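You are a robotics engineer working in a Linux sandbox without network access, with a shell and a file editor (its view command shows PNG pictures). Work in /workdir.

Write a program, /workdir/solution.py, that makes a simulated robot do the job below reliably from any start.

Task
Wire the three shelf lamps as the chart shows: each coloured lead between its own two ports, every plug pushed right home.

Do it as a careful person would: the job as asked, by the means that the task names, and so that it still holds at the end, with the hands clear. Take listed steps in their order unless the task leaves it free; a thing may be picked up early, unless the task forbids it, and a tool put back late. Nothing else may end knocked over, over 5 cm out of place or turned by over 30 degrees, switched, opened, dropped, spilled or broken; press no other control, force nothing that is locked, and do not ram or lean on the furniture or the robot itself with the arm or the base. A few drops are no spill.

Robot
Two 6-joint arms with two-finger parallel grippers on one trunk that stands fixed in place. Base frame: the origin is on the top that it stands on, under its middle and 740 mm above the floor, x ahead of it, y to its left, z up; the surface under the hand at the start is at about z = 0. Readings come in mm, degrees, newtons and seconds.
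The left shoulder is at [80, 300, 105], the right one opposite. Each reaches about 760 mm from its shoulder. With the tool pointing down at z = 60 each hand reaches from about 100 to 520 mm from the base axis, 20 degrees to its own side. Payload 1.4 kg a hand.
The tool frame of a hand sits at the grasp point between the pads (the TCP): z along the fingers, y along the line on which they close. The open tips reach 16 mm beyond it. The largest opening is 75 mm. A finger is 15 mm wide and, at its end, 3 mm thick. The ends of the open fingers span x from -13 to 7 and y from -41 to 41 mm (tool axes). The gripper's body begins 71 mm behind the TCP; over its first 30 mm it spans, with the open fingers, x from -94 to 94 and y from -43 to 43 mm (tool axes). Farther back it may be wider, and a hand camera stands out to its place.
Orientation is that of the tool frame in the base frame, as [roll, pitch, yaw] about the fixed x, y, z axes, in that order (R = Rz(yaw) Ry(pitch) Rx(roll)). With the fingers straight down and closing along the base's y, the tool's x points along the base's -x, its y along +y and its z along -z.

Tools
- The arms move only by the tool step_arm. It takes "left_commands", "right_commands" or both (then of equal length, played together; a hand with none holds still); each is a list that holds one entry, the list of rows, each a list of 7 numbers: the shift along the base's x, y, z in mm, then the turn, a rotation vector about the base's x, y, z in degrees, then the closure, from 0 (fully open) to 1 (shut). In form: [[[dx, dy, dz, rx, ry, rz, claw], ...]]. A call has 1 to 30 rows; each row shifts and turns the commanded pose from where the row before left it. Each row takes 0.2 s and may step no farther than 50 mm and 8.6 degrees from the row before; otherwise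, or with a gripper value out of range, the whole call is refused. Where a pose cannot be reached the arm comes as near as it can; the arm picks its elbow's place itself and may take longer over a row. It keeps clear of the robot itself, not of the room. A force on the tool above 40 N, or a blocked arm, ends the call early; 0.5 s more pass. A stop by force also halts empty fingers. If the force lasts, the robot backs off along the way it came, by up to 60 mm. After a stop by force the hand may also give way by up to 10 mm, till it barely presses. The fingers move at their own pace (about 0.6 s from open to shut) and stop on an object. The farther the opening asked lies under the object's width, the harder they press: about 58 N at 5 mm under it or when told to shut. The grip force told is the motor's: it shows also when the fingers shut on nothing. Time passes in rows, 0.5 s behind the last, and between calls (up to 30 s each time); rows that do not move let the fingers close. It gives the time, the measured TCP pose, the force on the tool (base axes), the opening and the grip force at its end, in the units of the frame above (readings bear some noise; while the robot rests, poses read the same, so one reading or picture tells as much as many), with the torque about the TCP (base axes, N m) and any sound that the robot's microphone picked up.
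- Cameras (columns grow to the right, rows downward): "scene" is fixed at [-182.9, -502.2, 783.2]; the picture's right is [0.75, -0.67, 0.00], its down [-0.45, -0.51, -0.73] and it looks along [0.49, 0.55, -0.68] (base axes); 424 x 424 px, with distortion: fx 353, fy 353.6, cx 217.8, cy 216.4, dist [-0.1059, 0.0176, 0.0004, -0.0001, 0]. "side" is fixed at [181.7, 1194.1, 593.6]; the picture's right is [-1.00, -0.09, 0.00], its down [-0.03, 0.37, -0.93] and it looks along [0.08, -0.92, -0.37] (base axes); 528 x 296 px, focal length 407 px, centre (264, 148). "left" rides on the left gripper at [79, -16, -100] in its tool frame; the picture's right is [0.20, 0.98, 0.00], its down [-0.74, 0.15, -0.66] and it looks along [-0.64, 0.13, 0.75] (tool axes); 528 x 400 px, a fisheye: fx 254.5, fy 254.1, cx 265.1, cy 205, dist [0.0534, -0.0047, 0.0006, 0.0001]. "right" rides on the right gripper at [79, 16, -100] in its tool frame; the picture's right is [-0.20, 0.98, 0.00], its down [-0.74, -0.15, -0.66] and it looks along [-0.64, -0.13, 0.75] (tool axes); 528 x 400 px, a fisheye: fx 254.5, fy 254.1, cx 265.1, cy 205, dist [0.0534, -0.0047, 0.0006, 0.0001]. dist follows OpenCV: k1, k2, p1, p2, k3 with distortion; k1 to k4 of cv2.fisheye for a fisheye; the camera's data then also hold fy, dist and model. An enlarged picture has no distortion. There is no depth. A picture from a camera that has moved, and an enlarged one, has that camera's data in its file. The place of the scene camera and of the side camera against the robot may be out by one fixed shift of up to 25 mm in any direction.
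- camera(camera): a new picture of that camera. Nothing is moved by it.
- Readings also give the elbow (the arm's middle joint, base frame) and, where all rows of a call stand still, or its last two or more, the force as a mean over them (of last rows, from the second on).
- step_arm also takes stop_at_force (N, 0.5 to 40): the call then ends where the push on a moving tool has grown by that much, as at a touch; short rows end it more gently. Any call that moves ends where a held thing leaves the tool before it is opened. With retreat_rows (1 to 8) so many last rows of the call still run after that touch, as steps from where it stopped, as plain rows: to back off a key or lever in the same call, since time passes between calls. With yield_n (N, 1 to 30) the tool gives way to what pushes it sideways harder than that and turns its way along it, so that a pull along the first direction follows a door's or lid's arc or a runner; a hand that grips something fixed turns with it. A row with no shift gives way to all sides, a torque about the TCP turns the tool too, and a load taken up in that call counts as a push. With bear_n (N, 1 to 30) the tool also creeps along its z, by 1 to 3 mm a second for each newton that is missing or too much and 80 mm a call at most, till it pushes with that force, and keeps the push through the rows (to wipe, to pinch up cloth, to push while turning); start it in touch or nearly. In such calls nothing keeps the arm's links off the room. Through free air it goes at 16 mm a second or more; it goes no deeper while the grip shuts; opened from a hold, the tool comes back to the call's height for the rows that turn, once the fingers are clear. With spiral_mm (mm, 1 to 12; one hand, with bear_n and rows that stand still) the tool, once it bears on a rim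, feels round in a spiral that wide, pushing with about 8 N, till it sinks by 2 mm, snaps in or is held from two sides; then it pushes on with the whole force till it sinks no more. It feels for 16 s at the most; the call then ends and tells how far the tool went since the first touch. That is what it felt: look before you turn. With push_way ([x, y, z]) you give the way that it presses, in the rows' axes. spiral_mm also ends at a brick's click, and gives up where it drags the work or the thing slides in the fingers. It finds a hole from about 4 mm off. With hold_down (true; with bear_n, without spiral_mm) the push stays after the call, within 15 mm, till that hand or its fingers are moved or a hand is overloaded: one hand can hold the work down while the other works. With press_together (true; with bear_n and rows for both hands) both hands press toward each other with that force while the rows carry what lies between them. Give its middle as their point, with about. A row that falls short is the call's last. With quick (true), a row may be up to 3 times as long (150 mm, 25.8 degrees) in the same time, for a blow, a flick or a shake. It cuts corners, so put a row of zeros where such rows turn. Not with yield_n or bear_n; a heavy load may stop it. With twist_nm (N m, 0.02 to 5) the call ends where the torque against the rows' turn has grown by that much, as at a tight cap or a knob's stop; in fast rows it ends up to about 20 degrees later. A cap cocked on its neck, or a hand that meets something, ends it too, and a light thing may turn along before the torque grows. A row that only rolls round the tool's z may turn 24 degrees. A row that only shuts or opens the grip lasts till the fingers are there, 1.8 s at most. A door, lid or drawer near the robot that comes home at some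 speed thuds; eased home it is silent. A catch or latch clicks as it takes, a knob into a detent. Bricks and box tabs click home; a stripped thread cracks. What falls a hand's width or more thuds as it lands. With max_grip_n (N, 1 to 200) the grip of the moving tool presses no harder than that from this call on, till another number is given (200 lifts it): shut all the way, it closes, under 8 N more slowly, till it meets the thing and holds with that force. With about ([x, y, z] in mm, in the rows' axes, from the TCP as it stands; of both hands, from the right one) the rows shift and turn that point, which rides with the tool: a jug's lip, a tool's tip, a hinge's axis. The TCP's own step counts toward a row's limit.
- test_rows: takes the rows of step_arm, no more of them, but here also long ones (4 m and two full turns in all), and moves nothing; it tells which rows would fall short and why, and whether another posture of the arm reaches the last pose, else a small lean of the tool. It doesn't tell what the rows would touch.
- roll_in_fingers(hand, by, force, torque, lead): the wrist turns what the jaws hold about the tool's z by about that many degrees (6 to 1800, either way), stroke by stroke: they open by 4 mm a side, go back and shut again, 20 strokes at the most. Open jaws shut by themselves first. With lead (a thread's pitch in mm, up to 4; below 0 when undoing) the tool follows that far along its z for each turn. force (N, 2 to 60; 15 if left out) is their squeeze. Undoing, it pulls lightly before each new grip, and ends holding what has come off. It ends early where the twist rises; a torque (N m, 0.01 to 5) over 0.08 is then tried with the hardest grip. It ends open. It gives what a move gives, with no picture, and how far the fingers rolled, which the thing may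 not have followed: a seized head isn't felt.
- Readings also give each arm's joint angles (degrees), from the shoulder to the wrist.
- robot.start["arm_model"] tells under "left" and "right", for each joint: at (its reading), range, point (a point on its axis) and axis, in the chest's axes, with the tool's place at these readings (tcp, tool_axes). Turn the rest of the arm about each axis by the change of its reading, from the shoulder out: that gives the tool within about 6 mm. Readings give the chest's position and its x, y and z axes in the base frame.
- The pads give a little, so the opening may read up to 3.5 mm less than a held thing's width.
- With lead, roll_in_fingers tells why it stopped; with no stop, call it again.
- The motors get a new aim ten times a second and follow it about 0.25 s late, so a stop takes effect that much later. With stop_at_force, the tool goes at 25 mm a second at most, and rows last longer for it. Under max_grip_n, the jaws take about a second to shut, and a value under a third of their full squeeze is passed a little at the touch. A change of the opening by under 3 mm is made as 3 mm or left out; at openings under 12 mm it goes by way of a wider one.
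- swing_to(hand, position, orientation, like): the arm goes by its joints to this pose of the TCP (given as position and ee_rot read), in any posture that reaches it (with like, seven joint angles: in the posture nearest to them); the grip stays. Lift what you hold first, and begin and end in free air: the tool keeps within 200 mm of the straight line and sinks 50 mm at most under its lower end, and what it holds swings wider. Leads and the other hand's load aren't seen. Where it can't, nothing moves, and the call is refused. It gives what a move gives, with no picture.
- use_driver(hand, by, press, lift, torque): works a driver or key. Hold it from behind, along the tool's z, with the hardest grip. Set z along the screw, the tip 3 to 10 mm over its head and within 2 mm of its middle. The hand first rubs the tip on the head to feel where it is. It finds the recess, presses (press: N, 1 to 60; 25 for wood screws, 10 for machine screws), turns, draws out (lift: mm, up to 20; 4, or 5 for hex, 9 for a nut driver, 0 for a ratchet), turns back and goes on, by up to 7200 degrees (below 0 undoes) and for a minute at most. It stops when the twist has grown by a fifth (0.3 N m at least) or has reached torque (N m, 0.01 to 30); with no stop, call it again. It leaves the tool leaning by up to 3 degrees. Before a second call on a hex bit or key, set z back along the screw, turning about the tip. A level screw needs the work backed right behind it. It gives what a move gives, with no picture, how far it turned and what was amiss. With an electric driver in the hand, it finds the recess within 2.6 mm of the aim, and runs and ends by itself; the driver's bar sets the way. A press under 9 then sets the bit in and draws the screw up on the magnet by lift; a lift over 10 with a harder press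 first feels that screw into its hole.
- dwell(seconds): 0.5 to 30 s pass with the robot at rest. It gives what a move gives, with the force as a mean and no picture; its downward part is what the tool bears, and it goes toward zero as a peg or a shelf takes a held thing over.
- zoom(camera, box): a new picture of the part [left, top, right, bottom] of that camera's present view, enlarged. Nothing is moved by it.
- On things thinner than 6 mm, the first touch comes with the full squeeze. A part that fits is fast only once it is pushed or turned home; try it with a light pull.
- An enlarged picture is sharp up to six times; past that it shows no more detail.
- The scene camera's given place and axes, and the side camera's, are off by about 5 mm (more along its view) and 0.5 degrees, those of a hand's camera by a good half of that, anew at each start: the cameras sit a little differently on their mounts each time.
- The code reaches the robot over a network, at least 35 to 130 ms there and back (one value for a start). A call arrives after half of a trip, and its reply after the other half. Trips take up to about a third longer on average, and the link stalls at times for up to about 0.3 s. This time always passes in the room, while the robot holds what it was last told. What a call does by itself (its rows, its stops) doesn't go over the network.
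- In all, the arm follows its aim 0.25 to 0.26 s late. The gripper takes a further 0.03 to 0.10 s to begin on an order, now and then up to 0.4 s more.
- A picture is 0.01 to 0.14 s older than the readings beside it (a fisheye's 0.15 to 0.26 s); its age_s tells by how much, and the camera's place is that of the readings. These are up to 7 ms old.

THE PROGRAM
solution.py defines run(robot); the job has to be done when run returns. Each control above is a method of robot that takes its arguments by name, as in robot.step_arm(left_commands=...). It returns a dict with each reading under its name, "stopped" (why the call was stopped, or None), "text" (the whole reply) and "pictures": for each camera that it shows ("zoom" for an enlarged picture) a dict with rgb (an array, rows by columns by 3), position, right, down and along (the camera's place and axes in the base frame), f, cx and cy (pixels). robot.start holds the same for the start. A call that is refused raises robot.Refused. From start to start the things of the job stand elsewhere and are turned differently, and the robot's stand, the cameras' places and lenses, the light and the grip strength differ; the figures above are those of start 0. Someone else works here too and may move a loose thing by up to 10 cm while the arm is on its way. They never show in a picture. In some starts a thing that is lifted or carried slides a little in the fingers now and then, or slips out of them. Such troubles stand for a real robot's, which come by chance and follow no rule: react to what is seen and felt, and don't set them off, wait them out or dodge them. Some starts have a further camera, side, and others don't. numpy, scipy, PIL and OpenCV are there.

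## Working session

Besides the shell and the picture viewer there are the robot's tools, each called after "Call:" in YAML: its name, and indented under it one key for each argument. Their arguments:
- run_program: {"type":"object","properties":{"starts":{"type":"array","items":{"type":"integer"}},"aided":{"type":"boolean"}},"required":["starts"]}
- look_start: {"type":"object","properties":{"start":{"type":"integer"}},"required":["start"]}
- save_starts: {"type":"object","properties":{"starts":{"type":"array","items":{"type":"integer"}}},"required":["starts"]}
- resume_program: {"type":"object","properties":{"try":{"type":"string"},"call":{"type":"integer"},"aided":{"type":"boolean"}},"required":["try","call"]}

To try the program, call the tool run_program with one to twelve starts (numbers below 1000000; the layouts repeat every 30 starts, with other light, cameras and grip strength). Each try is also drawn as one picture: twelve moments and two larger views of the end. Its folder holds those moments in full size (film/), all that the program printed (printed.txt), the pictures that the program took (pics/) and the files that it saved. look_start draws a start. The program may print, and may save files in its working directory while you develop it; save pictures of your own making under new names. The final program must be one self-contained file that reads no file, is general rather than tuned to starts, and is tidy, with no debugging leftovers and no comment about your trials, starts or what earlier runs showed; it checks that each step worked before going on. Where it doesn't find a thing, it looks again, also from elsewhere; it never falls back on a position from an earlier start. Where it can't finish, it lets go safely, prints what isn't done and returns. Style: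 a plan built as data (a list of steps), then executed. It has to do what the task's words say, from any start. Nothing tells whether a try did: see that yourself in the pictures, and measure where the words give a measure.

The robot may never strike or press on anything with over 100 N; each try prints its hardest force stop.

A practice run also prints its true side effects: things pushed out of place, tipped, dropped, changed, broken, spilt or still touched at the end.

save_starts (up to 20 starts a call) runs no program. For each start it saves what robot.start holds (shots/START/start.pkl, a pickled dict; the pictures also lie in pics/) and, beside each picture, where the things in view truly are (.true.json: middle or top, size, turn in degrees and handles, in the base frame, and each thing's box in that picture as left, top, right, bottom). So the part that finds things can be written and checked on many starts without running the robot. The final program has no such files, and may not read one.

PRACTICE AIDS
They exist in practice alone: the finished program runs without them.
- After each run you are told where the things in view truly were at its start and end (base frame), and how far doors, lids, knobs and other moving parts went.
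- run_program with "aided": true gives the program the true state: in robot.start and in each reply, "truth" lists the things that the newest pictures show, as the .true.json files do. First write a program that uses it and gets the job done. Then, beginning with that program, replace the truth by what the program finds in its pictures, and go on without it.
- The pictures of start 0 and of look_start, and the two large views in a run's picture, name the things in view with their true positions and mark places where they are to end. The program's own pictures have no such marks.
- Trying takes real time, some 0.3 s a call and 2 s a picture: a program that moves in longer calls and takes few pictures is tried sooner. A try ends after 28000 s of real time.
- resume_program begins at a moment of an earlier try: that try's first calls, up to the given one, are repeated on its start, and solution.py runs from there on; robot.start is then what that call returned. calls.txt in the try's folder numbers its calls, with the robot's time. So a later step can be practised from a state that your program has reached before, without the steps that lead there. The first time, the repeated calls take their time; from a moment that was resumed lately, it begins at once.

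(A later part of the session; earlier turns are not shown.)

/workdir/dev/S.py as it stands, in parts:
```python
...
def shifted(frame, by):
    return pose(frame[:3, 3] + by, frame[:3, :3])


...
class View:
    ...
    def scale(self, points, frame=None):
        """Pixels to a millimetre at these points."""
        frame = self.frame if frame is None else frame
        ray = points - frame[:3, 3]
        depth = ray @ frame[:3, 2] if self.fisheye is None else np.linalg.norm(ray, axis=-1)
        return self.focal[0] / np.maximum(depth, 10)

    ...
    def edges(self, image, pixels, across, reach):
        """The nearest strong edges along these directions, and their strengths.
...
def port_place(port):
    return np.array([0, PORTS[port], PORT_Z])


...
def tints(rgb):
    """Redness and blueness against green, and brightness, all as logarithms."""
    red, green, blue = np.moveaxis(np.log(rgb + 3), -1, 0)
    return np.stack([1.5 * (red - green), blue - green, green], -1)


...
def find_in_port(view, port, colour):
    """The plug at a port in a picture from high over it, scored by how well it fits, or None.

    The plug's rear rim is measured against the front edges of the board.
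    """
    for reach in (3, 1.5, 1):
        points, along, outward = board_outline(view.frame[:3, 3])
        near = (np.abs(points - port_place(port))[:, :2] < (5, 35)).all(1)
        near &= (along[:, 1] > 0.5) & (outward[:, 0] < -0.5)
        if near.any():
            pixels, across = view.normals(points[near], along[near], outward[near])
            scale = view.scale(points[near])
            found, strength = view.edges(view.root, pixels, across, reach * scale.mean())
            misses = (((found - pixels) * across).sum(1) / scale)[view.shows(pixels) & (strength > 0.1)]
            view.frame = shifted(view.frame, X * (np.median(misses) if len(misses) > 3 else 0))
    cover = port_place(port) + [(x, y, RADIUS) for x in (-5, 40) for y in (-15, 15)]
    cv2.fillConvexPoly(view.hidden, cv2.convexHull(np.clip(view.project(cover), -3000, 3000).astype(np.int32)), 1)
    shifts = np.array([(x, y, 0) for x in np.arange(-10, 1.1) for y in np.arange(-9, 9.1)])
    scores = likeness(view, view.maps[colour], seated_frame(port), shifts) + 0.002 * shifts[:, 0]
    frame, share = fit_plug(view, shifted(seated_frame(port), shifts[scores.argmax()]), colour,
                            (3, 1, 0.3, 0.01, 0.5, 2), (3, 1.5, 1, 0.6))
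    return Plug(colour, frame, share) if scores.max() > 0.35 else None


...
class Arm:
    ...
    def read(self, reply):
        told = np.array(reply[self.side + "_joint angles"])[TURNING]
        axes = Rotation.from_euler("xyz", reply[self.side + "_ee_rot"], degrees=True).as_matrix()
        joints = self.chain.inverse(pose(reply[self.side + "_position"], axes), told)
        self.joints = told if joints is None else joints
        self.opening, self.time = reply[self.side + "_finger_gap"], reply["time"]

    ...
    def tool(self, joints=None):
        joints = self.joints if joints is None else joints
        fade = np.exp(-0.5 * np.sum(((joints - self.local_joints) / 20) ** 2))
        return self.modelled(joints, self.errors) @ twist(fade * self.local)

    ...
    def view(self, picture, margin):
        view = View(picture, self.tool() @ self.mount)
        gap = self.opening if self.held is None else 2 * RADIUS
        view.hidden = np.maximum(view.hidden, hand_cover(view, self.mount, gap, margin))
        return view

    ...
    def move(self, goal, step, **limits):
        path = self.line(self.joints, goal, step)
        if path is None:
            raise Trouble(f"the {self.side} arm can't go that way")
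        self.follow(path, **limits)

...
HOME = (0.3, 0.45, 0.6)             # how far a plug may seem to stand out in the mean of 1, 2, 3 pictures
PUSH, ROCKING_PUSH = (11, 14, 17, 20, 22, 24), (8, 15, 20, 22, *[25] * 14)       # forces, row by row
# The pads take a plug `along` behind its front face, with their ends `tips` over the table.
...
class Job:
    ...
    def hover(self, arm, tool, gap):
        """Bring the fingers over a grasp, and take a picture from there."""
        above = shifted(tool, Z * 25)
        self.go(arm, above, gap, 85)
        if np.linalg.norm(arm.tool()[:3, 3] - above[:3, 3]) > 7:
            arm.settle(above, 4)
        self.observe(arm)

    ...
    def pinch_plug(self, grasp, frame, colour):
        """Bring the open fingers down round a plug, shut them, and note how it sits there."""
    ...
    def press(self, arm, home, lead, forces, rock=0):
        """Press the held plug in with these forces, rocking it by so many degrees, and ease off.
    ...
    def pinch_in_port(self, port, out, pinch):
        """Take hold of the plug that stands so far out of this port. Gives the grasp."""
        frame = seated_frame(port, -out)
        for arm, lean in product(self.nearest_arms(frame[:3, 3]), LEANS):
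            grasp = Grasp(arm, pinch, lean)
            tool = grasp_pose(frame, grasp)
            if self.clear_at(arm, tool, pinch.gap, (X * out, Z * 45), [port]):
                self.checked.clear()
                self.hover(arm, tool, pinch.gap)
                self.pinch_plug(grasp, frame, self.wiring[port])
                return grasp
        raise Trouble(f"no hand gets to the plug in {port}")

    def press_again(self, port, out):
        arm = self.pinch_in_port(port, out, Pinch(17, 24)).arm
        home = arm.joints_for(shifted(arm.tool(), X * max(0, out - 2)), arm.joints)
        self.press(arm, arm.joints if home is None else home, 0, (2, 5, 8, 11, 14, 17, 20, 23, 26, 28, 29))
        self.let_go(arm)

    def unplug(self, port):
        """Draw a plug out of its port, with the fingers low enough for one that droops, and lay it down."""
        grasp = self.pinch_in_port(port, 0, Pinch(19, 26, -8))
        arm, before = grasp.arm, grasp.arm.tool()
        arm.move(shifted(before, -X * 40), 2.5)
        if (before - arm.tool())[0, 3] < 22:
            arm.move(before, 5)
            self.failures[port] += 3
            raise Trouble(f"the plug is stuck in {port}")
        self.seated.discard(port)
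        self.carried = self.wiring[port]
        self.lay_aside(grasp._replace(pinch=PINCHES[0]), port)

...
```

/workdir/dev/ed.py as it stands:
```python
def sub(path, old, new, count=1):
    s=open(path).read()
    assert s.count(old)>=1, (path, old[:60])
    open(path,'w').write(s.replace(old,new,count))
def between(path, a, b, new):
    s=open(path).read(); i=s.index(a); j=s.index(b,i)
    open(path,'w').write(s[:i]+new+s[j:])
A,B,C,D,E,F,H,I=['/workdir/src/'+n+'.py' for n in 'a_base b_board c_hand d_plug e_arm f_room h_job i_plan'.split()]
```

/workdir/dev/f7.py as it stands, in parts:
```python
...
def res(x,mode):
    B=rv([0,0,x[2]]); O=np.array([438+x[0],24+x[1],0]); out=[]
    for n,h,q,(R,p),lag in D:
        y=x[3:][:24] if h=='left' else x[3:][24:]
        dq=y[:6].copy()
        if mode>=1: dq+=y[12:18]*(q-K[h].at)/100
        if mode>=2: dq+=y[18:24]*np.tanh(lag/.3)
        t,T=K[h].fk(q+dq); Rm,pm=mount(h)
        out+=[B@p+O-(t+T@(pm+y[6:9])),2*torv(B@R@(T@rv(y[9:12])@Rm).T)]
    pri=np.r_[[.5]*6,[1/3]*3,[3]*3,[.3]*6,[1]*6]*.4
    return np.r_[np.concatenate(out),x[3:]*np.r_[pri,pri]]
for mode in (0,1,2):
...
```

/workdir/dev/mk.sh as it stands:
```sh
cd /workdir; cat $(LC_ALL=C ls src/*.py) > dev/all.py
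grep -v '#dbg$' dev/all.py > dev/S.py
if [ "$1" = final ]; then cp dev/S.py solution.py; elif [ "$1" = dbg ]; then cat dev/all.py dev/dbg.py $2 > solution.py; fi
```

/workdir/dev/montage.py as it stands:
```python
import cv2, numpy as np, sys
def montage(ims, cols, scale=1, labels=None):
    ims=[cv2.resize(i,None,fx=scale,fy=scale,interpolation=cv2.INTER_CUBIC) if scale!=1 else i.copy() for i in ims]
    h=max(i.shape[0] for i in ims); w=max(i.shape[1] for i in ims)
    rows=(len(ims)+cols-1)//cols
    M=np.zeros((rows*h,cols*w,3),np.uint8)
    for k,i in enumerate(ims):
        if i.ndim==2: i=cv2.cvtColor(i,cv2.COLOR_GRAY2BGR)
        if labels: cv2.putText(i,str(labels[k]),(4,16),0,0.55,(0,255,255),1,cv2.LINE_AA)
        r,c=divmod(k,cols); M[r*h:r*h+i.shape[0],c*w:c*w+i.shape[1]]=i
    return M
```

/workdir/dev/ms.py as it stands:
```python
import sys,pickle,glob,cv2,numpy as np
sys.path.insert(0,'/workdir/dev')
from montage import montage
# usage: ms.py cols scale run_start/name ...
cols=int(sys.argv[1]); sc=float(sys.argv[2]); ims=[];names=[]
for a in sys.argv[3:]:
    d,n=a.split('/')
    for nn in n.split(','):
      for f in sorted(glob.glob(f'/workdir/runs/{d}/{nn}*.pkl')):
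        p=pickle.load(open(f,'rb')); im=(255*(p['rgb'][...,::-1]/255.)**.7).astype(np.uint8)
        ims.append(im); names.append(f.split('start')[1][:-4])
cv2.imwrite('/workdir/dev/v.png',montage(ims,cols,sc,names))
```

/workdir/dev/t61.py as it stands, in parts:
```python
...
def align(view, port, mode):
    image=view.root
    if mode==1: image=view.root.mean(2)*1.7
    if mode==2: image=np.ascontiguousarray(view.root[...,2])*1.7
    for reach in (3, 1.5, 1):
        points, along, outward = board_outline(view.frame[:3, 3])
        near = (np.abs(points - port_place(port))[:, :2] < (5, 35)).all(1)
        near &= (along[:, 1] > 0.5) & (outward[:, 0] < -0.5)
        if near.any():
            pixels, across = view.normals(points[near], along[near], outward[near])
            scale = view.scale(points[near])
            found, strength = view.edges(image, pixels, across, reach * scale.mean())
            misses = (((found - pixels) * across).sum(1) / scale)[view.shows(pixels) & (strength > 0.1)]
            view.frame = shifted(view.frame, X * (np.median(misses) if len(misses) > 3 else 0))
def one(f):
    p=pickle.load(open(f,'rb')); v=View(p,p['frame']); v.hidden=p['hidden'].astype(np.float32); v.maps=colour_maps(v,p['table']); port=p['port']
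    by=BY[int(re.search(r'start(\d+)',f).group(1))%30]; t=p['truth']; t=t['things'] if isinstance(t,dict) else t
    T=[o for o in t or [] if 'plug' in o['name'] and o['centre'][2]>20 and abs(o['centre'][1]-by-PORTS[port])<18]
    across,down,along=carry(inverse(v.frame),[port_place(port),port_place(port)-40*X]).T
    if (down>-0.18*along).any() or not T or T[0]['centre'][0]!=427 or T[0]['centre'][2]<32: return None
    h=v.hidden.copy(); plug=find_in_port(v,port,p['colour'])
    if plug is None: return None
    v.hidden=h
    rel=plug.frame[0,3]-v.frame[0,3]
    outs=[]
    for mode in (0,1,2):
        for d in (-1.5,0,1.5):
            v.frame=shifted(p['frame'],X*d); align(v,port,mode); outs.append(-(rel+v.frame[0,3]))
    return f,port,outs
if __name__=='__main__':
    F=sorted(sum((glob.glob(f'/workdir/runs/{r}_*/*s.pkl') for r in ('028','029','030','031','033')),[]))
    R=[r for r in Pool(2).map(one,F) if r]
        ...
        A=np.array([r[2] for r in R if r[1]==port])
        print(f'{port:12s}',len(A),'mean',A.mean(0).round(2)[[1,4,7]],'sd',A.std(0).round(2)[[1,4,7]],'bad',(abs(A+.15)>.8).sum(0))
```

```bash
cd /workdir && awk '/== put a black plug into brass/{f=1} f' runs/035_start842232/log.txt | grep -v "  fix\|    test" | sed 's/np.float64//g' | cut -c1-170 | head -75
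```

```text
  395 c225 == put a black plug into brass lamp
  400 c228     pic 070w
  400 c229     pic 071c
  400 c229   seen yel[-125.  -199.6]-23/0.98 bla[-105.3 -179.8]-40/0.82
  400 c230     pic 072t
  400 c230   top [-125.2 -149.6] -22 0.29 1753 812
  404 c232     pic 073w
  404 c233     pic 074c
  404 c233   seen yel[-124.7 -200.3]-23/0.97 yel[-160.7 -279. ]-24/0.97 bla[-104.3 -181.7]-41/0.83
  404 c234     pic 075t
  404 c234   top [-165.5 -100.1] -2 0.2 388 120
  407 c236     pic 076w
  407 c237     pic 077c
  407 c237   seen yel[-125.6 -199.7]-24/0.96 yel[-162.3 -279.4]-25/0.92 bla[-104.7 -178. ]9/0.72
  407 c238     pic 078t
  407 c238   top [-188.8  -13.5] 10 0.0 128 0
  412 c240     pic 079w
  412 c241     pic 080c
  412 c241   seen bla[-105.4 -179.3]-42/0.78
  412 c242     pic 081t
  412 c242   top [-105.4 -178.7] -42 0.79 1254 794
  412 c242   pinch Pinch(along=16, gap=18, tips=2.5, side=8) 12.5 19.0
  412 c242   grasp ('left', (Pinch(along=16, gap=18, tips=2.5, side=8), 35, 0, True))
  428 c247     pic 082w
  428 c248     pic 083v
  428 c248   hover [-1.8 -4.3  0.   0.   0.  -0.4] 0.52
  437 c251   down [-0.9  0.9 -0.4]
  438 c253     pic 084b
  450 c257   down [ 0.7 -2.   5.5]
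  451 c259     pic 085b
  464 c264   down [-0.9  1.  -1.2]
  464 c265     pic 086g
  464 c265   between [ 0.6 -3.8  0.9  0.   0.4 -8. ] 0.15
  467 c266   shut 0.0
  467 c266 !! the fingers did not shut on the black plug alone
  470 c268 plan brass lamp splitter 2 splitter 1 white lamp
  470 c268 == put a black plug into brass lamp
  477 c271     pic 087w
  477 c272     pic 088c
  477 c272   seen bla[-112.2 -189.9]-42/0.79
  477 c273     pic 089t
  477 c273   top [-112.2 -189.6] -42 0.78 1048 427
  477 c273   pinch Pinch(along=16, gap=18, tips=2.5, side=8) 12.5 32.5
  477 c273   grasp ('left', (Pinch(along=16, gap=18, tips=2.5, side=8), 41, 0, True))
  480 c275     pic 090w
  480 c275   seen yel[-162.2 -277.4]-23/0.97 yel[-129.  -207.3]-30/0.95 bla[-111.7 -190.5]-44/0.78
  480 c275   drag [-162.5 -138.1] 130 [-69.3  40.    0. ]
  494 c279     pic 091w
  507 c284   down [-0.5 -0.7  1.5]
  509 c285   shut 2.7
  522 c290     pic 092w
  522 c291     pic 093c
  522 c291   seen bla[-122.4 -193.4]-22/0.78
  522 c292     pic 094t
  522 c292   top [-122.5 -193.6] -23 0.8 718 419
  522 c292   pinch Pinch(along=16, gap=18, tips=2.5, side=8) 12.5 44.0
  522 c296   grasp ('right', (Pinch(along=16, gap=18, tips=2.5, side=8), 20, 0, False))
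  528 c298     pic 095w
  528 c299     pic 096v
  528 c299   hover [-0.6 -1.4 -0.  -0.   0.   0. ] 0.87
  537 c302   down [ 2.3 -2.3 -0.2]
  538 c304     pic 097b
  550 c308   down [-2.2 -0.7 -2.3]
  551 c310     pic 098b
  557 c313   down [-1.9 -1.3 -0.8]
  557 c314     pic 099g
  557 c314   between [-0.6 -0.8 -1.1 -0.   0.2  4.1] 0.7
  559 c315   shut 11.8
  559 c315   draw out [-17.4 -41.5  -0. ]
  563 c318     pic 100h
  563 c318   hold [ 1.6 -0.3  0.4  0.  -0.3 -0.2] 0.86 0
  563 c318   lay [-100.  100.] 0 2 3
  570 c319     ~ r [-115.9   93.1   50.7] F [-2.4, -3.0, -0.6] ['heard: pop']
  582 c325     pic 101w
  582 c326     pic 102c
```

```bash
cd /workdir && python dev/ms.py 3 1 035_start842232/080c,089t,093c,099g,100h,101w
```

```text
(no output)
```

View /workdir/dev/v.png

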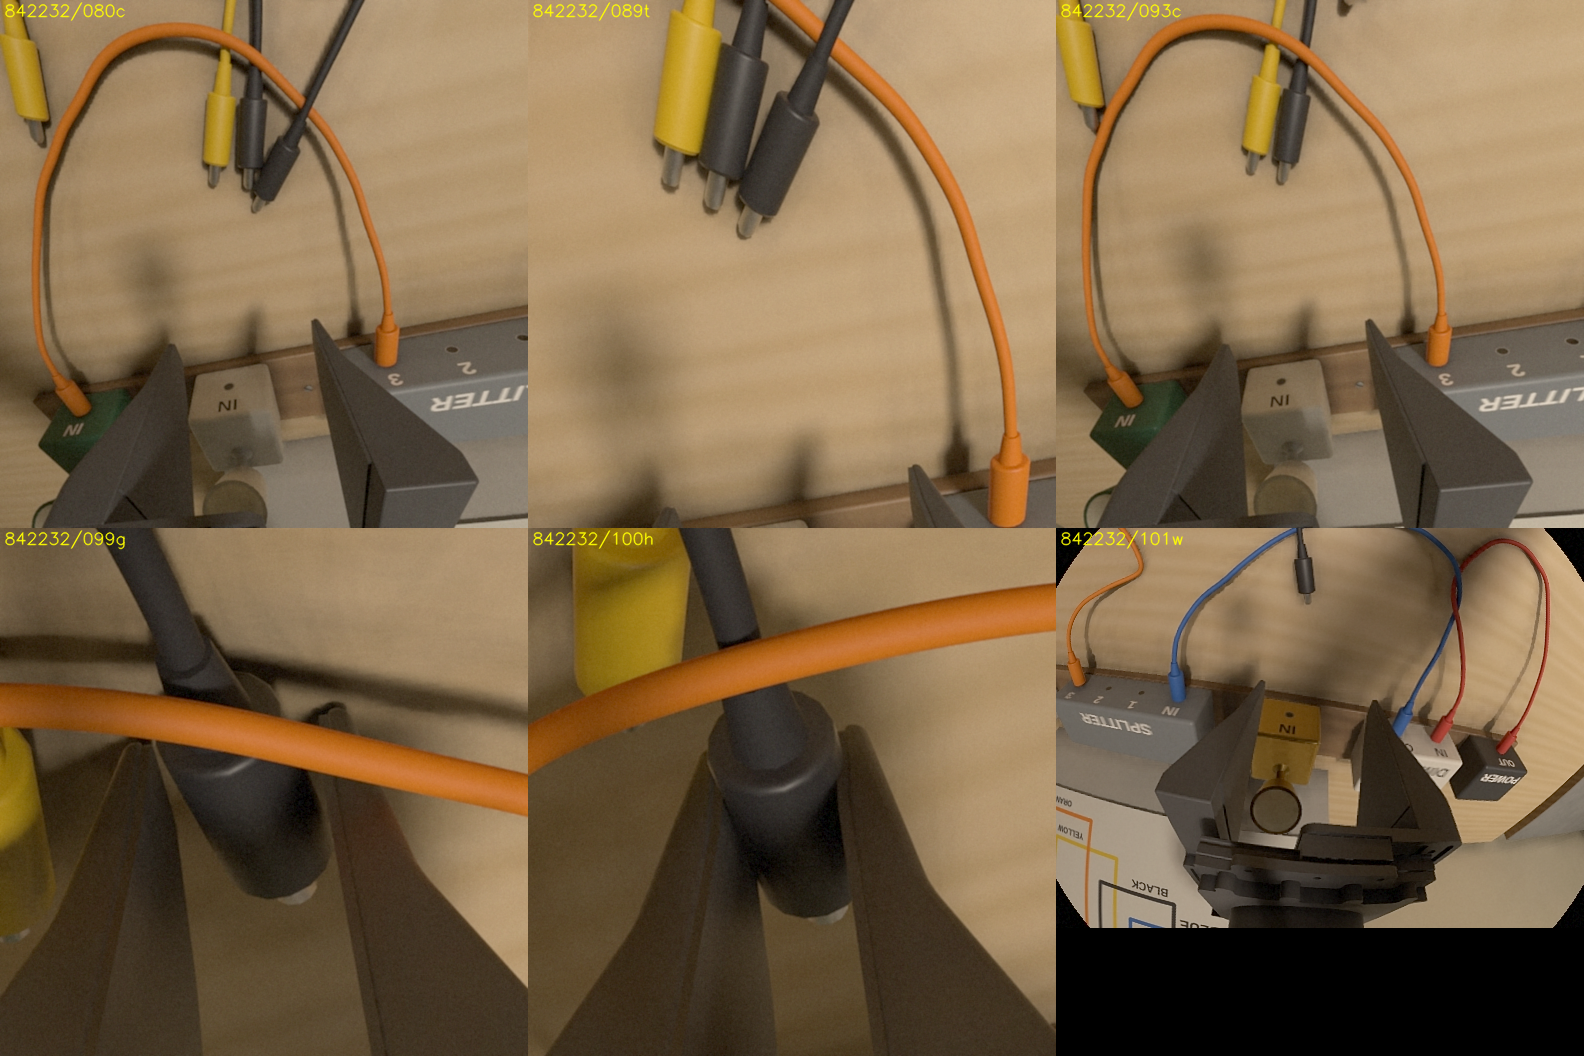

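```bash
cd /workdir && awk '/== check dimmer in/{f=1} f' runs/035_start655964/log.txt | grep -v "    test" | sed 's/np.float64//g' | cut -c1-170 | head -50; for r in runs/035*; do grep -h "  check" $r/log.txt | sed 's/np.float64//g;s/[(),]//g' | awk -v r=$r '{n++; for(i=1;i<=NF;i++) if($i=="False"||$i=="True"){k=i}; if ($(k+1)=="None"||$(k+1)>0.8||$(k+2)>3||$(k+2)<-3) print r, $0} END{print r, n}'; done
```

```text
  734 c406 == check dimmer in
  736 c408   fix [ 1.  -1.3 -1.8  0.2 -0.4 -0. ] 0.83 0
  736 c408     pic 125w
  736 c409     pic 126s
  736 c409   check dimmer in False ((0.97), (-0.2), (1.0)) [ 13.7  -4.2 266. ] [426.0]
  739 c411   fix [ 1.8  0.7 -0.9  0.  -0.2 -0.2] 0.93 0
  739 c411     pic 127w
  739 c412     pic 128s
  739 c412   check dimmer in False ((1.27), (-0.4), (1.0)) [ 10.5  -2.  189.9] [426.0]
  742 c414   fix [ 1.2 -0.2 -0.7  0.1 -0.2 -0.3] 0.89 0
  742 c414     pic 129w
  742 c415     pic 130s
  742 c415   check dimmer in False ((1.23), (-0.3), (1.0)) [ 10.3 -63.3 190.6] [426.0]
  745 c417   fix [ 2.1  0.5 -0.2 -0.  -0.6 -0.6] 0.87 0
  745 c417     pic 131w
  745 c418     pic 132s
  745 c418   check dimmer in True ((1.17), (0.9), (1.0)) [  7.8 -91.6 191.4] [426.0]
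  750 c420   fix [ 1.3 -1.2 -0.3 -0.4 -0.  -0. ] 0.79 0
  750 c420     pic 133w
  759 c424     ~ l [-16.3 245.5  69.6] F [-11.0, 3.4, 16.5] 
  762 c425     ~ l [-16.6 245.2  69.2] F [-13.2, 5.2, 18.7] 
  762 c425   down [ 7.7  3.2 22.9]
  762 c425 !! the fingers did not get down to the lead
  765 c427 plan power out dimmer in dimmer out brass lamp splitter in splitter 1 splitter 2 splitter 3 white lamp green lamp
  765 c427 == check power out
  770 c429   fix [-0.1  0.5  0.   0.1  0.1  0. ] 0.81 0
  770 c429     pic 134w
  770 c430     pic 135s
  770 c430   check power out False ((0.15), (-0.1), (1.0)) [ 12.8   0.2 258. ] [427.0]
  770 c430 == check dimmer in
  773 c432   fix [ 0.9  0.  -0.3  0.2 -0.4 -0.2] 0.87 0
  773 c432     pic 136w
  773 c433     pic 137s
  773 c433   check dimmer in False ((1.03), (-0.4), (1.0)) [ 10.6  -1.8 261.8] [426.0]
  776 c435   fix [ 1.8  0.4 -1.  -0.  -0.3 -0.2] 0.9 0
  776 c435     pic 138w
  776 c436     pic 139s
  776 c436   check dimmer in False ((1.18), (-0.5), (1.0)) [ 10.9  -3.2 183.9] [426.0]
  779 c438   fix [ 1.2 -0.4  0.6  0.1 -0.2 -0.4] 0.87 0
  779 c438     pic 140w
  779 c439     pic 141s
  779 c439   check dimmer in False ((1.08), (-0.2), (1.0)) [  8.7 -63.1 189.7] [426.0]
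  782 c441   fix [ 1.5 -0.7  1.1 -0.1 -0.5 -0.2] 0.87 0
  782 c441     pic 142w
  782 c442     pic 143s
  782 c442   check dimmer in True ((0.92), (0.2), (1.0)) [  8.3 -92.5 186.5] [426.0]
  796 c447   fix [ 0.6 -1.3  0.1 -0.5 -0.1 -0. ] 0.81 0
  796 c447     pic 144w
  809 c452   down [0.1 0.2 0.9]
  809 c453     pic 145g
runs/035_start266107   664 c363   check splitter 3 False 1.53 -0.8 1.0 [  4.5   0.6 272.2] [425.0]
runs/035_start266107   667 c366   check splitter 3 False 0.98 -0.7 1.0 [  2.   62.5 190.3] [425.0]
runs/035_start266107   678 c370   check splitter 3 False 0.85 -1.1 1.0 [  -0.3 -126.3  154.8] [425.0]
runs/035_start266107   678 c371   check splitter 3 True 0.82 -1.1 1.0 [  -0.2 -126.3  154.8] [425.0]
runs/035_start266107 20
runs/035_start367449 12
runs/035_start43520 10
runs/035_start536059   593 c333   check splitter 1 False 0.81 -5.5 1.0 [  6.1 121.2 153.9] [427.0]
runs/035_start536059 12
runs/035_start627335   608 c345   check brass lamp False 2.5 -0.5 0.94 [  1.9  -3.6 228.3] [427.0]
runs/035_start627335 18
runs/035_start655964   736 c409   check dimmer in False 0.97 -0.2 1.0 [ 13.7  -4.2 266. ] [426.0]
runs/035_start655964   739 c412   check dimmer in False 1.27 -0.4 1.0 [ 10.5  -2.  189.9] [426.0]
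runs/035_start655964   742 c415   check dimmer in False 1.23 -0.3 1.0 [ 10.3 -63.3 190.6] [426.0]
runs/035_start655964   745 c418   check dimmer in True 1.17 0.9 1.0 [  7.8 -91.6 191.4] [426.0]
runs/035_start655964   773 c433   check dimmer in False 1.03 -0.4 1.0 [ 10.6  -1.8 261.8] [426.0]
runs/035_start655964   776 c436   check dimmer in False 1.18 -0.5 1.0 [ 10.9  -3.2 183.9] [426.0]
runs/035_start655964   779 c439   check dimmer in False 1.08 -0.2 1.0 [  8.7 -63.1 189.7] [426.0]
runs/035_start655964   782 c442   check dimmer in True 0.92 0.2 1.0 [  8.3 -92.5 186.5] [426.0]
runs/035_start655964   843 c468   check brass lamp False None [  25.9 -170.5  185.2] [427.0]
runs/035_start655964 30
runs/035_start693731 13
runs/035_start742333   731 c427   check green lamp False 0.92 0.9 1.0 [  1.4  -3.7 267.2] [426.0]
runs/035_start742333   745 c434   check green lamp False 1.0 0.7 1.0 [  5.1  62.1 182.5] [426.0]
runs/035_start742333   747 c437   check green lamp True 1.1 1.3 1.0 [  5.2  94.  180.9] [426.0]
runs/035_start742333   811 c471   check brass lamp False 3.02 -0.3 0.92 [ -1.4   2.1 267. ] [427.0]
runs/035_start742333   814 c474   check brass lamp False 2.95 -1.3 0.86 [  0.6   1.6 187.7] [427.0]
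runs/035_start742333 24
runs/035_start744188 11
runs/035_start796690 11
runs/035_start841102 13
runs/035_start842232   847 c471   check green lamp False None [  3.1  -3.8 262.4] []
runs/035_start842232   858 c475   check green lamp False None [  2.    2.5 182.1] []
runs/035_start842232   862 c478   check green lamp False None [  8.6  62.3 185.5] []
runs/035_start842232 24
```

```bash
cd /workdir/dev && python - <<'EOF'
s=open('t61.py').read()
a=s.index("    if mode==1:"); b=s.index("    for reach")
s=s[:a]+"""    if mode>=1:
        k=int(view.scale(port_place(port))*4)|1
        t=tints(cv2.GaussianBlur(view.rgb,(0,0),0.8)).astype(np.float32)
        t[...,1]=cv2.morphologyEx(np.ascontiguousarray(t[...,1]), cv2.MORPH_OPEN, np.ones((k,k),np.uint8))
        image=t*np.float32([0,6,0] if mode==1 else [3,6,1.5])
"""+s[b:]
s=s.replace("for d in (-1.5,0,1.5)","for d in (0,.7,1.3)").replace("('028','029','030','031','033')","('029','030','031','033','034','035')").replace("[[1,4,7]]","[[0,3,6]]")
open('t61.py','w').write(s)
EOF
time python t61.py
```

```text
power out    43 mean [-0.05  0.29  0.08] sd [0.36 0.37 0.34] bad [1 1 1 4 4 4 1 1 1]
dimmer in    44 mean [ 0.01 -0.04 -0.03] sd [0.28 0.28 0.28] bad [1 1 1 1 1 1 1 1 1]
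dimmer out   39 mean [-0.06 -0.13 -0.12] sd [0.37 0.36 0.36] bad [1 0 0 1 0 0 1 0 0]
brass lamp   77 mean [0.26 0.19 0.11] sd [1.05 0.43 0.43] bad [10  4  3  6  5  5  4  4  4]
splitter in  58 mean [-0.5  -0.47 -0.46] sd [0.54 0.59 0.59] bad [4 5 6 3 5 5 3 4 5]
splitter 1   50 mean [-0.36 -0.39 -0.36] sd [0.37 0.38 0.37] bad [5 6 6 5 6 6 4 6 6]
splitter 2   64 mean [-0.07 -0.08 -0.08] sd [0.34 0.32 0.32] bad [0 0 0 0 0 0 0 0 0]
splitter 3   48 mean [-0.21 -0.31 -0.29] sd [0.34 0.35 0.34] bad [0 0 1 2 2 1 1 1 0]
white lamp   55 mean [ 0.03 -0.05 -0.06] sd [0.87 0.87 0.87] bad [3 4 5 3 3 4 3 3 4]
green lamp   41 mean [-0.08 -0.26 -0.11] sd [0.2  0.18 0.25] bad [0 0 0 0 0 0 1 0 0]
real	1m4.879s
user	2m5.655s
sys	0m0.406s
```

```bash
cd /workdir/dev && python - <<'EOF'
s=open('t61.py').read()
s=s.replace("        t[...,1]=cv2","        if mode==2: t[...,1]=cv2").replace("[0,6,0] if mode==1 else [3,6,1.5]","[3,6,1.5]").replace("for d in (0,.7,1.3)","for d in (0,-1.3,1.3)")
open('t61.py','w').write(s)
EOF
time python t61.py
```

```text
power out    43 mean [-0.05  0.08  0.08] sd [0.36 0.35 0.34] bad [1 1 1 1 1 1 1 1 1]
dimmer in    44 mean [ 0.01 -0.03 -0.03] sd [0.28 0.28 0.28] bad [1 1 1 1 1 1 1 1 1]
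dimmer out   39 mean [-0.06 -0.13 -0.12] sd [0.37 0.37 0.36] bad [1 1 0 1 1 1 1 1 0]
brass lamp   77 mean [0.26 0.11 0.11] sd [1.05 0.42 0.43] bad [10 43  3  5 12  4  4  7  4]
splitter in  58 mean [-0.5  -0.46 -0.46] sd [0.54 0.6  0.59] bad [4 4 6 3 2 6 3 2 5]
splitter 1   50 mean [-0.36 -0.31 -0.36] sd [0.37 0.52 0.37] bad [5 5 6 5 5 6 4 5 6]
splitter 2   64 mean [-0.07 -0.07 -0.08] sd [0.34 0.32 0.32] bad [0 0 0 0 2 0 0 1 0]
splitter 3   48 mean [-0.21 -0.28 -0.29] sd [0.34 0.33 0.34] bad [0 1 1 1 1 0 1 1 0]
white lamp   55 mean [ 0.03 -0.05 -0.06] sd [0.87 0.87 0.87] bad [3 3 5 3 3 5 3 3 4]
green lamp   41 mean [-0.08 -0.09 -0.11] sd [0.2  0.21 0.25] bad [0 0 0 0 3 0 1 1 0]
real	1m6.375s
user	2m5.927s
sys	0m1.825s
```

```bash
cd /workdir/dev && cat > e74.py <<'EOF'
from ed import *
sub(D,"""    The plug's rear rim is measured against the front edges of the board.
    \"\"\"
""","""    The plug's rear rim is measured against the front edges of the board. These go by tint, as brass gleams.
    \"\"\"
    image = tints(cv2.GaussianBlur(view.rgb, (0, 0), 0.8)) * np.float32([3, 6, 1.5])
""")
sub(D,"view.edges(view.root, pixels, across, reach * scale.mean())","view.edges(image, pixels, across, reach * scale.mean())")
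sub(H,"""                self.hover(arm, tool, pinch.gap)
                self.pinch_plug(grasp, frame, self.wiring[port])""","""                self.hover(arm, shifted(tool, -X * 12), pinch.gap)
                arm.move(shifted(tool, [-10, 0, 8]), 6)
                self.pinch_plug(grasp, frame, self.wiring[port])""")
EOF
python e74.py; sh mk.sh; grep -B6 -A1 "check splitter 1" ../runs/035_start536059/log.txt | cut -c1-150 | sed 's/np.float64//g'; grep -A60 "== put a black plug into splitter 2" ../runs/035_start742333/log.txt | grep -v "fix\|test\|[0-9]w" | cut -c1-150 | head -24
```

```text
  575 c326   check brass lamp False ((0.2), (-0.3), (0.91)) [  5.7  -1.6 268.4] [427.0]
  575 c326 == check splitter in
  586 c329   fix [-4.3 -1.4  0.6  0.4  0.4  0.1] 0.79 0
  586 c329     pic 103w
  586 c330     pic 104s
  586 c330   check splitter in False ((-0.07), (0.6), (0.94)) [  4.    6.4 230.3] [427.0]
  586 c330 == check splitter 1
  593 c332   fix [-1.1  0.3 -1.8 -0.2  0.2  0.6] 0.84 0
  593 c332     pic 105w
  593 c333     pic 106s
  593 c333   check splitter 1 False ((0.81), (-5.5), (1.0)) [  6.1 121.2 153.9] [427.0]
  598 c335   fix [-1.2 -1.1  4.7  0.8  0.5  0.2] 0.85 0
  598 c335     pic 107w
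  598 c336     pic 108s
  598 c336   check splitter 1 False ((-1.25), (-0.7), (0.88)) [  1.9  62.3 138. ] [427.0]
  598 c336 == check splitter 2
  421 c241 == put a black plug into splitter 2
  427 c244   seen yel[-108.5 -249.3]16/0.98 yel[ -89.5 -338.5]15/0.75 bla[-123.2 -175.1]-17/0.71
  429 c246   seen yel[-108.5 -249.1]16/0.98 yel[ -84.6 -336.7]15/0.80 bla[-123.2 -175.3]-19/0.69
  429 c247     pic 079t
  429 c247   top [-122.1 -176.9] -20 0.8 599 772
  429 c247   pinch Pinch(along=7, gap=20, tips=2.5, side=0) 6.8 6.8
  429 c249   grasp ('right', (Pinch(along=7, gap=20, tips=2.5, side=0), 20, 0, False))
  437 c253     pic 081v
  437 c253   hover [-0.8  1.7  0.  -0.  -0.   4.6] 0.9
  444 c256   down [ 1.8 -1.2  0.5]
  444 c257     pic 082g
  444 c257   between [ 1.3 -1.5 -0.3  0.  -0.  -0.6] 0.24
  446 c258   shut 3.9
  446 c258 !! the fingers did not shut on the black plug alone
  449 c260 plan splitter 2 splitter 1 white lamp
  449 c260 == put a black plug into splitter 2
  452 c263     pic 084c
  452 c263   seen yel[-108.6 -249.1]16/0.97 yel[ -84.1 -336.8]14/0.80
  452 c264     pic 085t
  452 c264   top [-116.4 -179. ] -30 0.3 812 1064
  455 c267     pic 087c
  455 c267   seen yel[-108.4 -249.3]16/0.97 yel[ -87.  -337.4]16/0.78
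  459 c270     pic 089c
  459 c270   seen
```

```bash
cd /workdir && python dev/ms.py 3 1 035_start742333/079t,081v,082g,084c,085t,089c; grep -A90 "== put a black plug into splitter 2" runs/035_start742333/log.txt | grep -v "fix\|test\|[0-9]w" | cut -c1-150 | sed -n 24,60p
```

```text
  459 c270   seen
  464 c273     pic 091c
  464 c273   seen yel[-108.  -248.5]16/0.97 yel[ -83.6 -335. ]17/0.97
  467 c275   seen yel[ -82.6 -337.9]12/0.87 bla[-135.2 -175.9]-66/0.76
  470 c278     pic 094c
  470 c278   seen yel[-108.3 -249.2]16/0.97 yel[ -84.2 -336.7]15/0.78
  470 c279     pic 095t
  470 c279   top [-137.  -176.1] -69 0.81 533 664
  470 c279   pinch Pinch(along=20, gap=18, tips=2.5, side=-20) 17.1 42.2
  470 c279   grasp ('right', (Pinch(along=20, gap=18, tips=2.5, side=-20), 28, 0, True))
  474 c281   seen yel[ -83.3 -337.6]15/0.83
  474 c281   drag [-154.5 -123.7] 113 [-69.3  40.    0. ]
  494 c288   down [ 1.1 -1.5  2.4]
  495 c289   shut 1.3
  508 c294   seen bla[-197.8 -135.3]-75/0.87
  511 c296   seen yel[-108.4 -250.1]15/0.97 bla[-197.4 -135.8]-74/0.89 yel[ -84.3 -339. ]12/0.78
  511 c297     pic 100t
  511 c297   top [-197.5 -135.7] -75 0.88 0 28
  511 c297   pinch Pinch(along=16, gap=28.0, tips=2.5, side=0) 0.0 0.0
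  511 c297   grasp ('right', (Pinch(along=16, gap=28.0, tips=2.5, side=0), 0, 0, False))
  518 c300     pic 102v
  518 c300   hover [ 0.7 -1.6  0.  -0.   0.   0.1] 0.93
  526 c303   down [ 1.6 -0.2  0.1]
  526 c304     pic 103g
  526 c304   between [-1.   0.4  1.2  0.   1.5 -0.6] 1.0
  527 c305   shut 11.7
  528 c307     pic 104h
  528 c307   hold [ 0.1 -0.   0.4 -0.   0.1 -0. ] 0.96 0
  528 c307   lay [-130.  -80.] 0 2 1
  540 c313   seen yel[-108.6 -249. ]17/0.96 bla[-129.8  -92.9]-46/0.91 yel[ -83.8 -336.3]20/0.64
  540 c314     pic 106t
  540 c314   top [-129.8  -92.8] -46 0.91 0 0
  540 c314   pinch Pinch(along=16, gap=28.0, tips=2.5, side=0) 0.0 0.0
  540 c314   grasp ('right', (Pinch(along=16, gap=28.0, tips=2.5, side=0), 35, 0, True))
  545 c317     pic 108v
  545 c317   hover [ 2.4 -0.2 -0.   0.  -0.   0.3] 0.77
  556 c321   down [ 1.1 -0.7 -0. ]
```

View /workdir/dev/v.png

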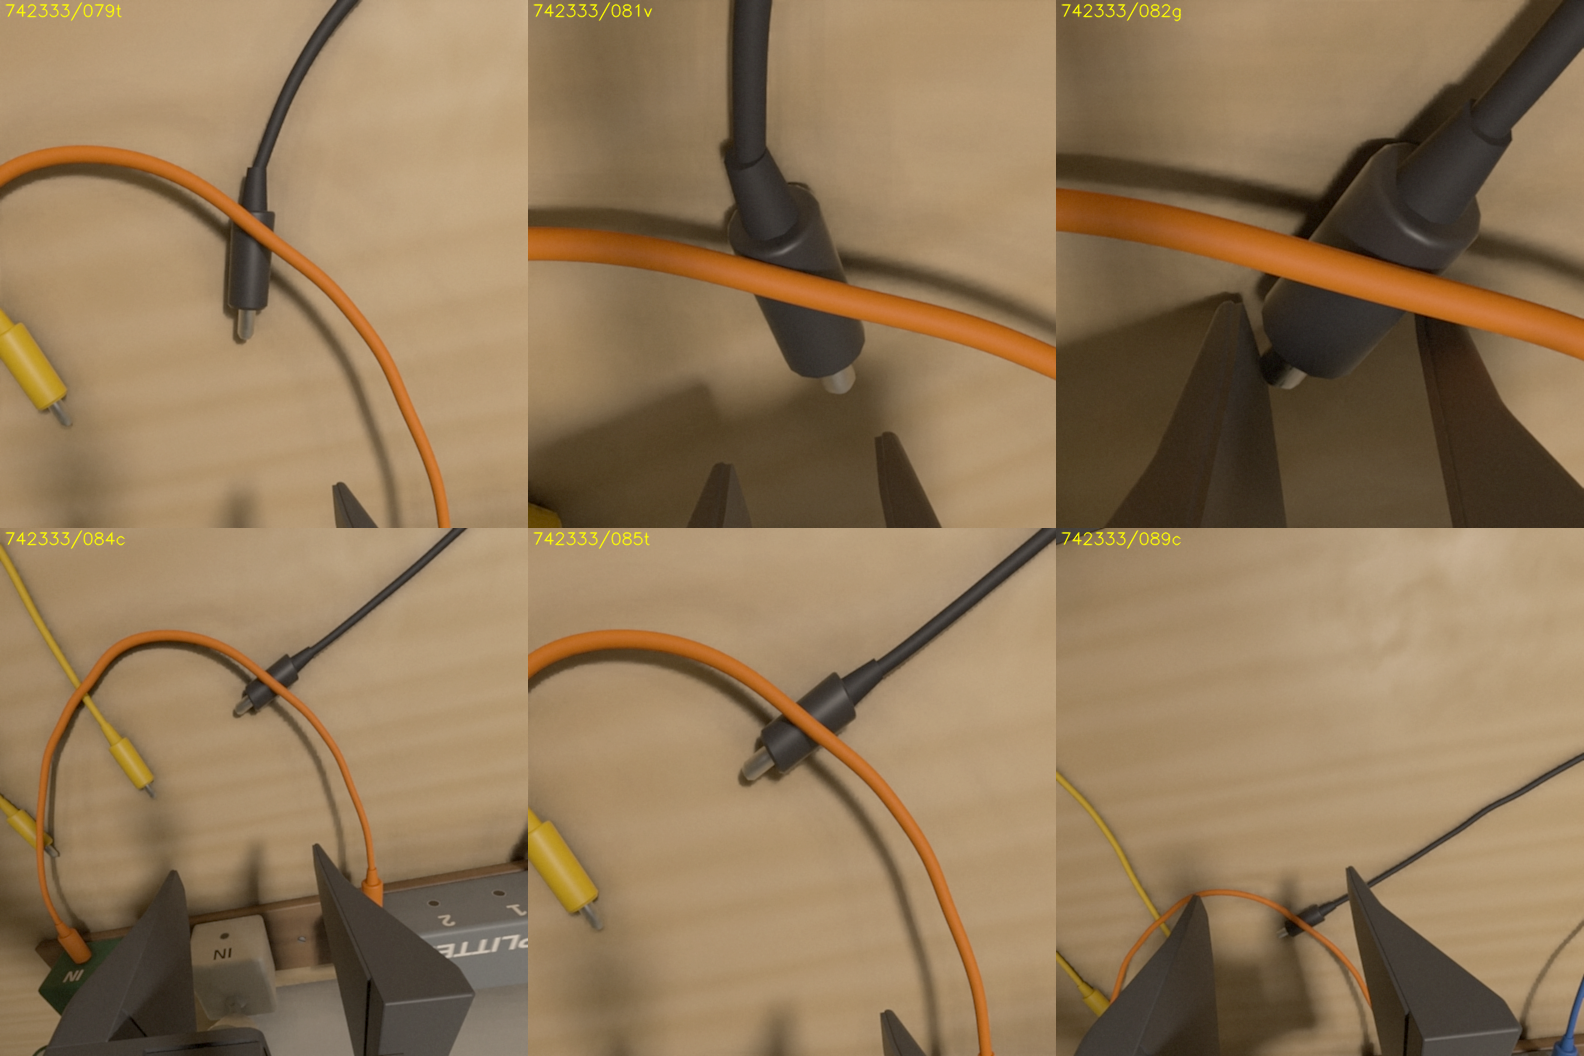

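```bash
cd /workdir/dev && cat > e75.py <<'EOF'
from ed import *
sub(H,"PUSH, ROCKING_PUSH = (11, 14, 17, 20, 22, 24), (8, 15, 20, 22, *[25] * 14)       # forces, row by row",
"""PUSH = (11, 14, 17, 20, 22, 24)     # forces, row by row
ROCKING_PUSH = (8, 15, 20, 22, *[25] * 14)
FIRM_PUSH = (2, 5, 8, 11, 14, 17, 20, 23, 26, 28, 29)""")
sub(H,"0, (2, 5, 8, 11, 14, 17, 20, 23, 26, 28, 29))","0, FIRM_PUSH)")
between(H,"        arm, before = grasp.arm, grasp.arm.tool()\n        arm.move(shifted(before, -X * 40)","            self.failures[port] += 3",
"""        arm, before, home = grasp.arm, grasp.arm.tool(), grasp.arm.joints
        arm.move(shifted(before, -X * 40), 2.5)
        if (before - arm.tool())[0, 3] < 22:
            self.press(arm, home, 0, FIRM_PUSH)
""")
EOF
python e75.py; cd ..; sh dev/mk.sh dbg; cd dev; python undef.py S.py; awk 'length>120' S.py
```

```text
unused local hue colour_maps
unused local vivid colour_maps
unused local values likeness
unused local seen likeness
unused local other clearance
unused local arms grasps
unused local bends grasps
unused local slopes press
unused top {'_', 'run'}
long lines 0 lines 1889
```

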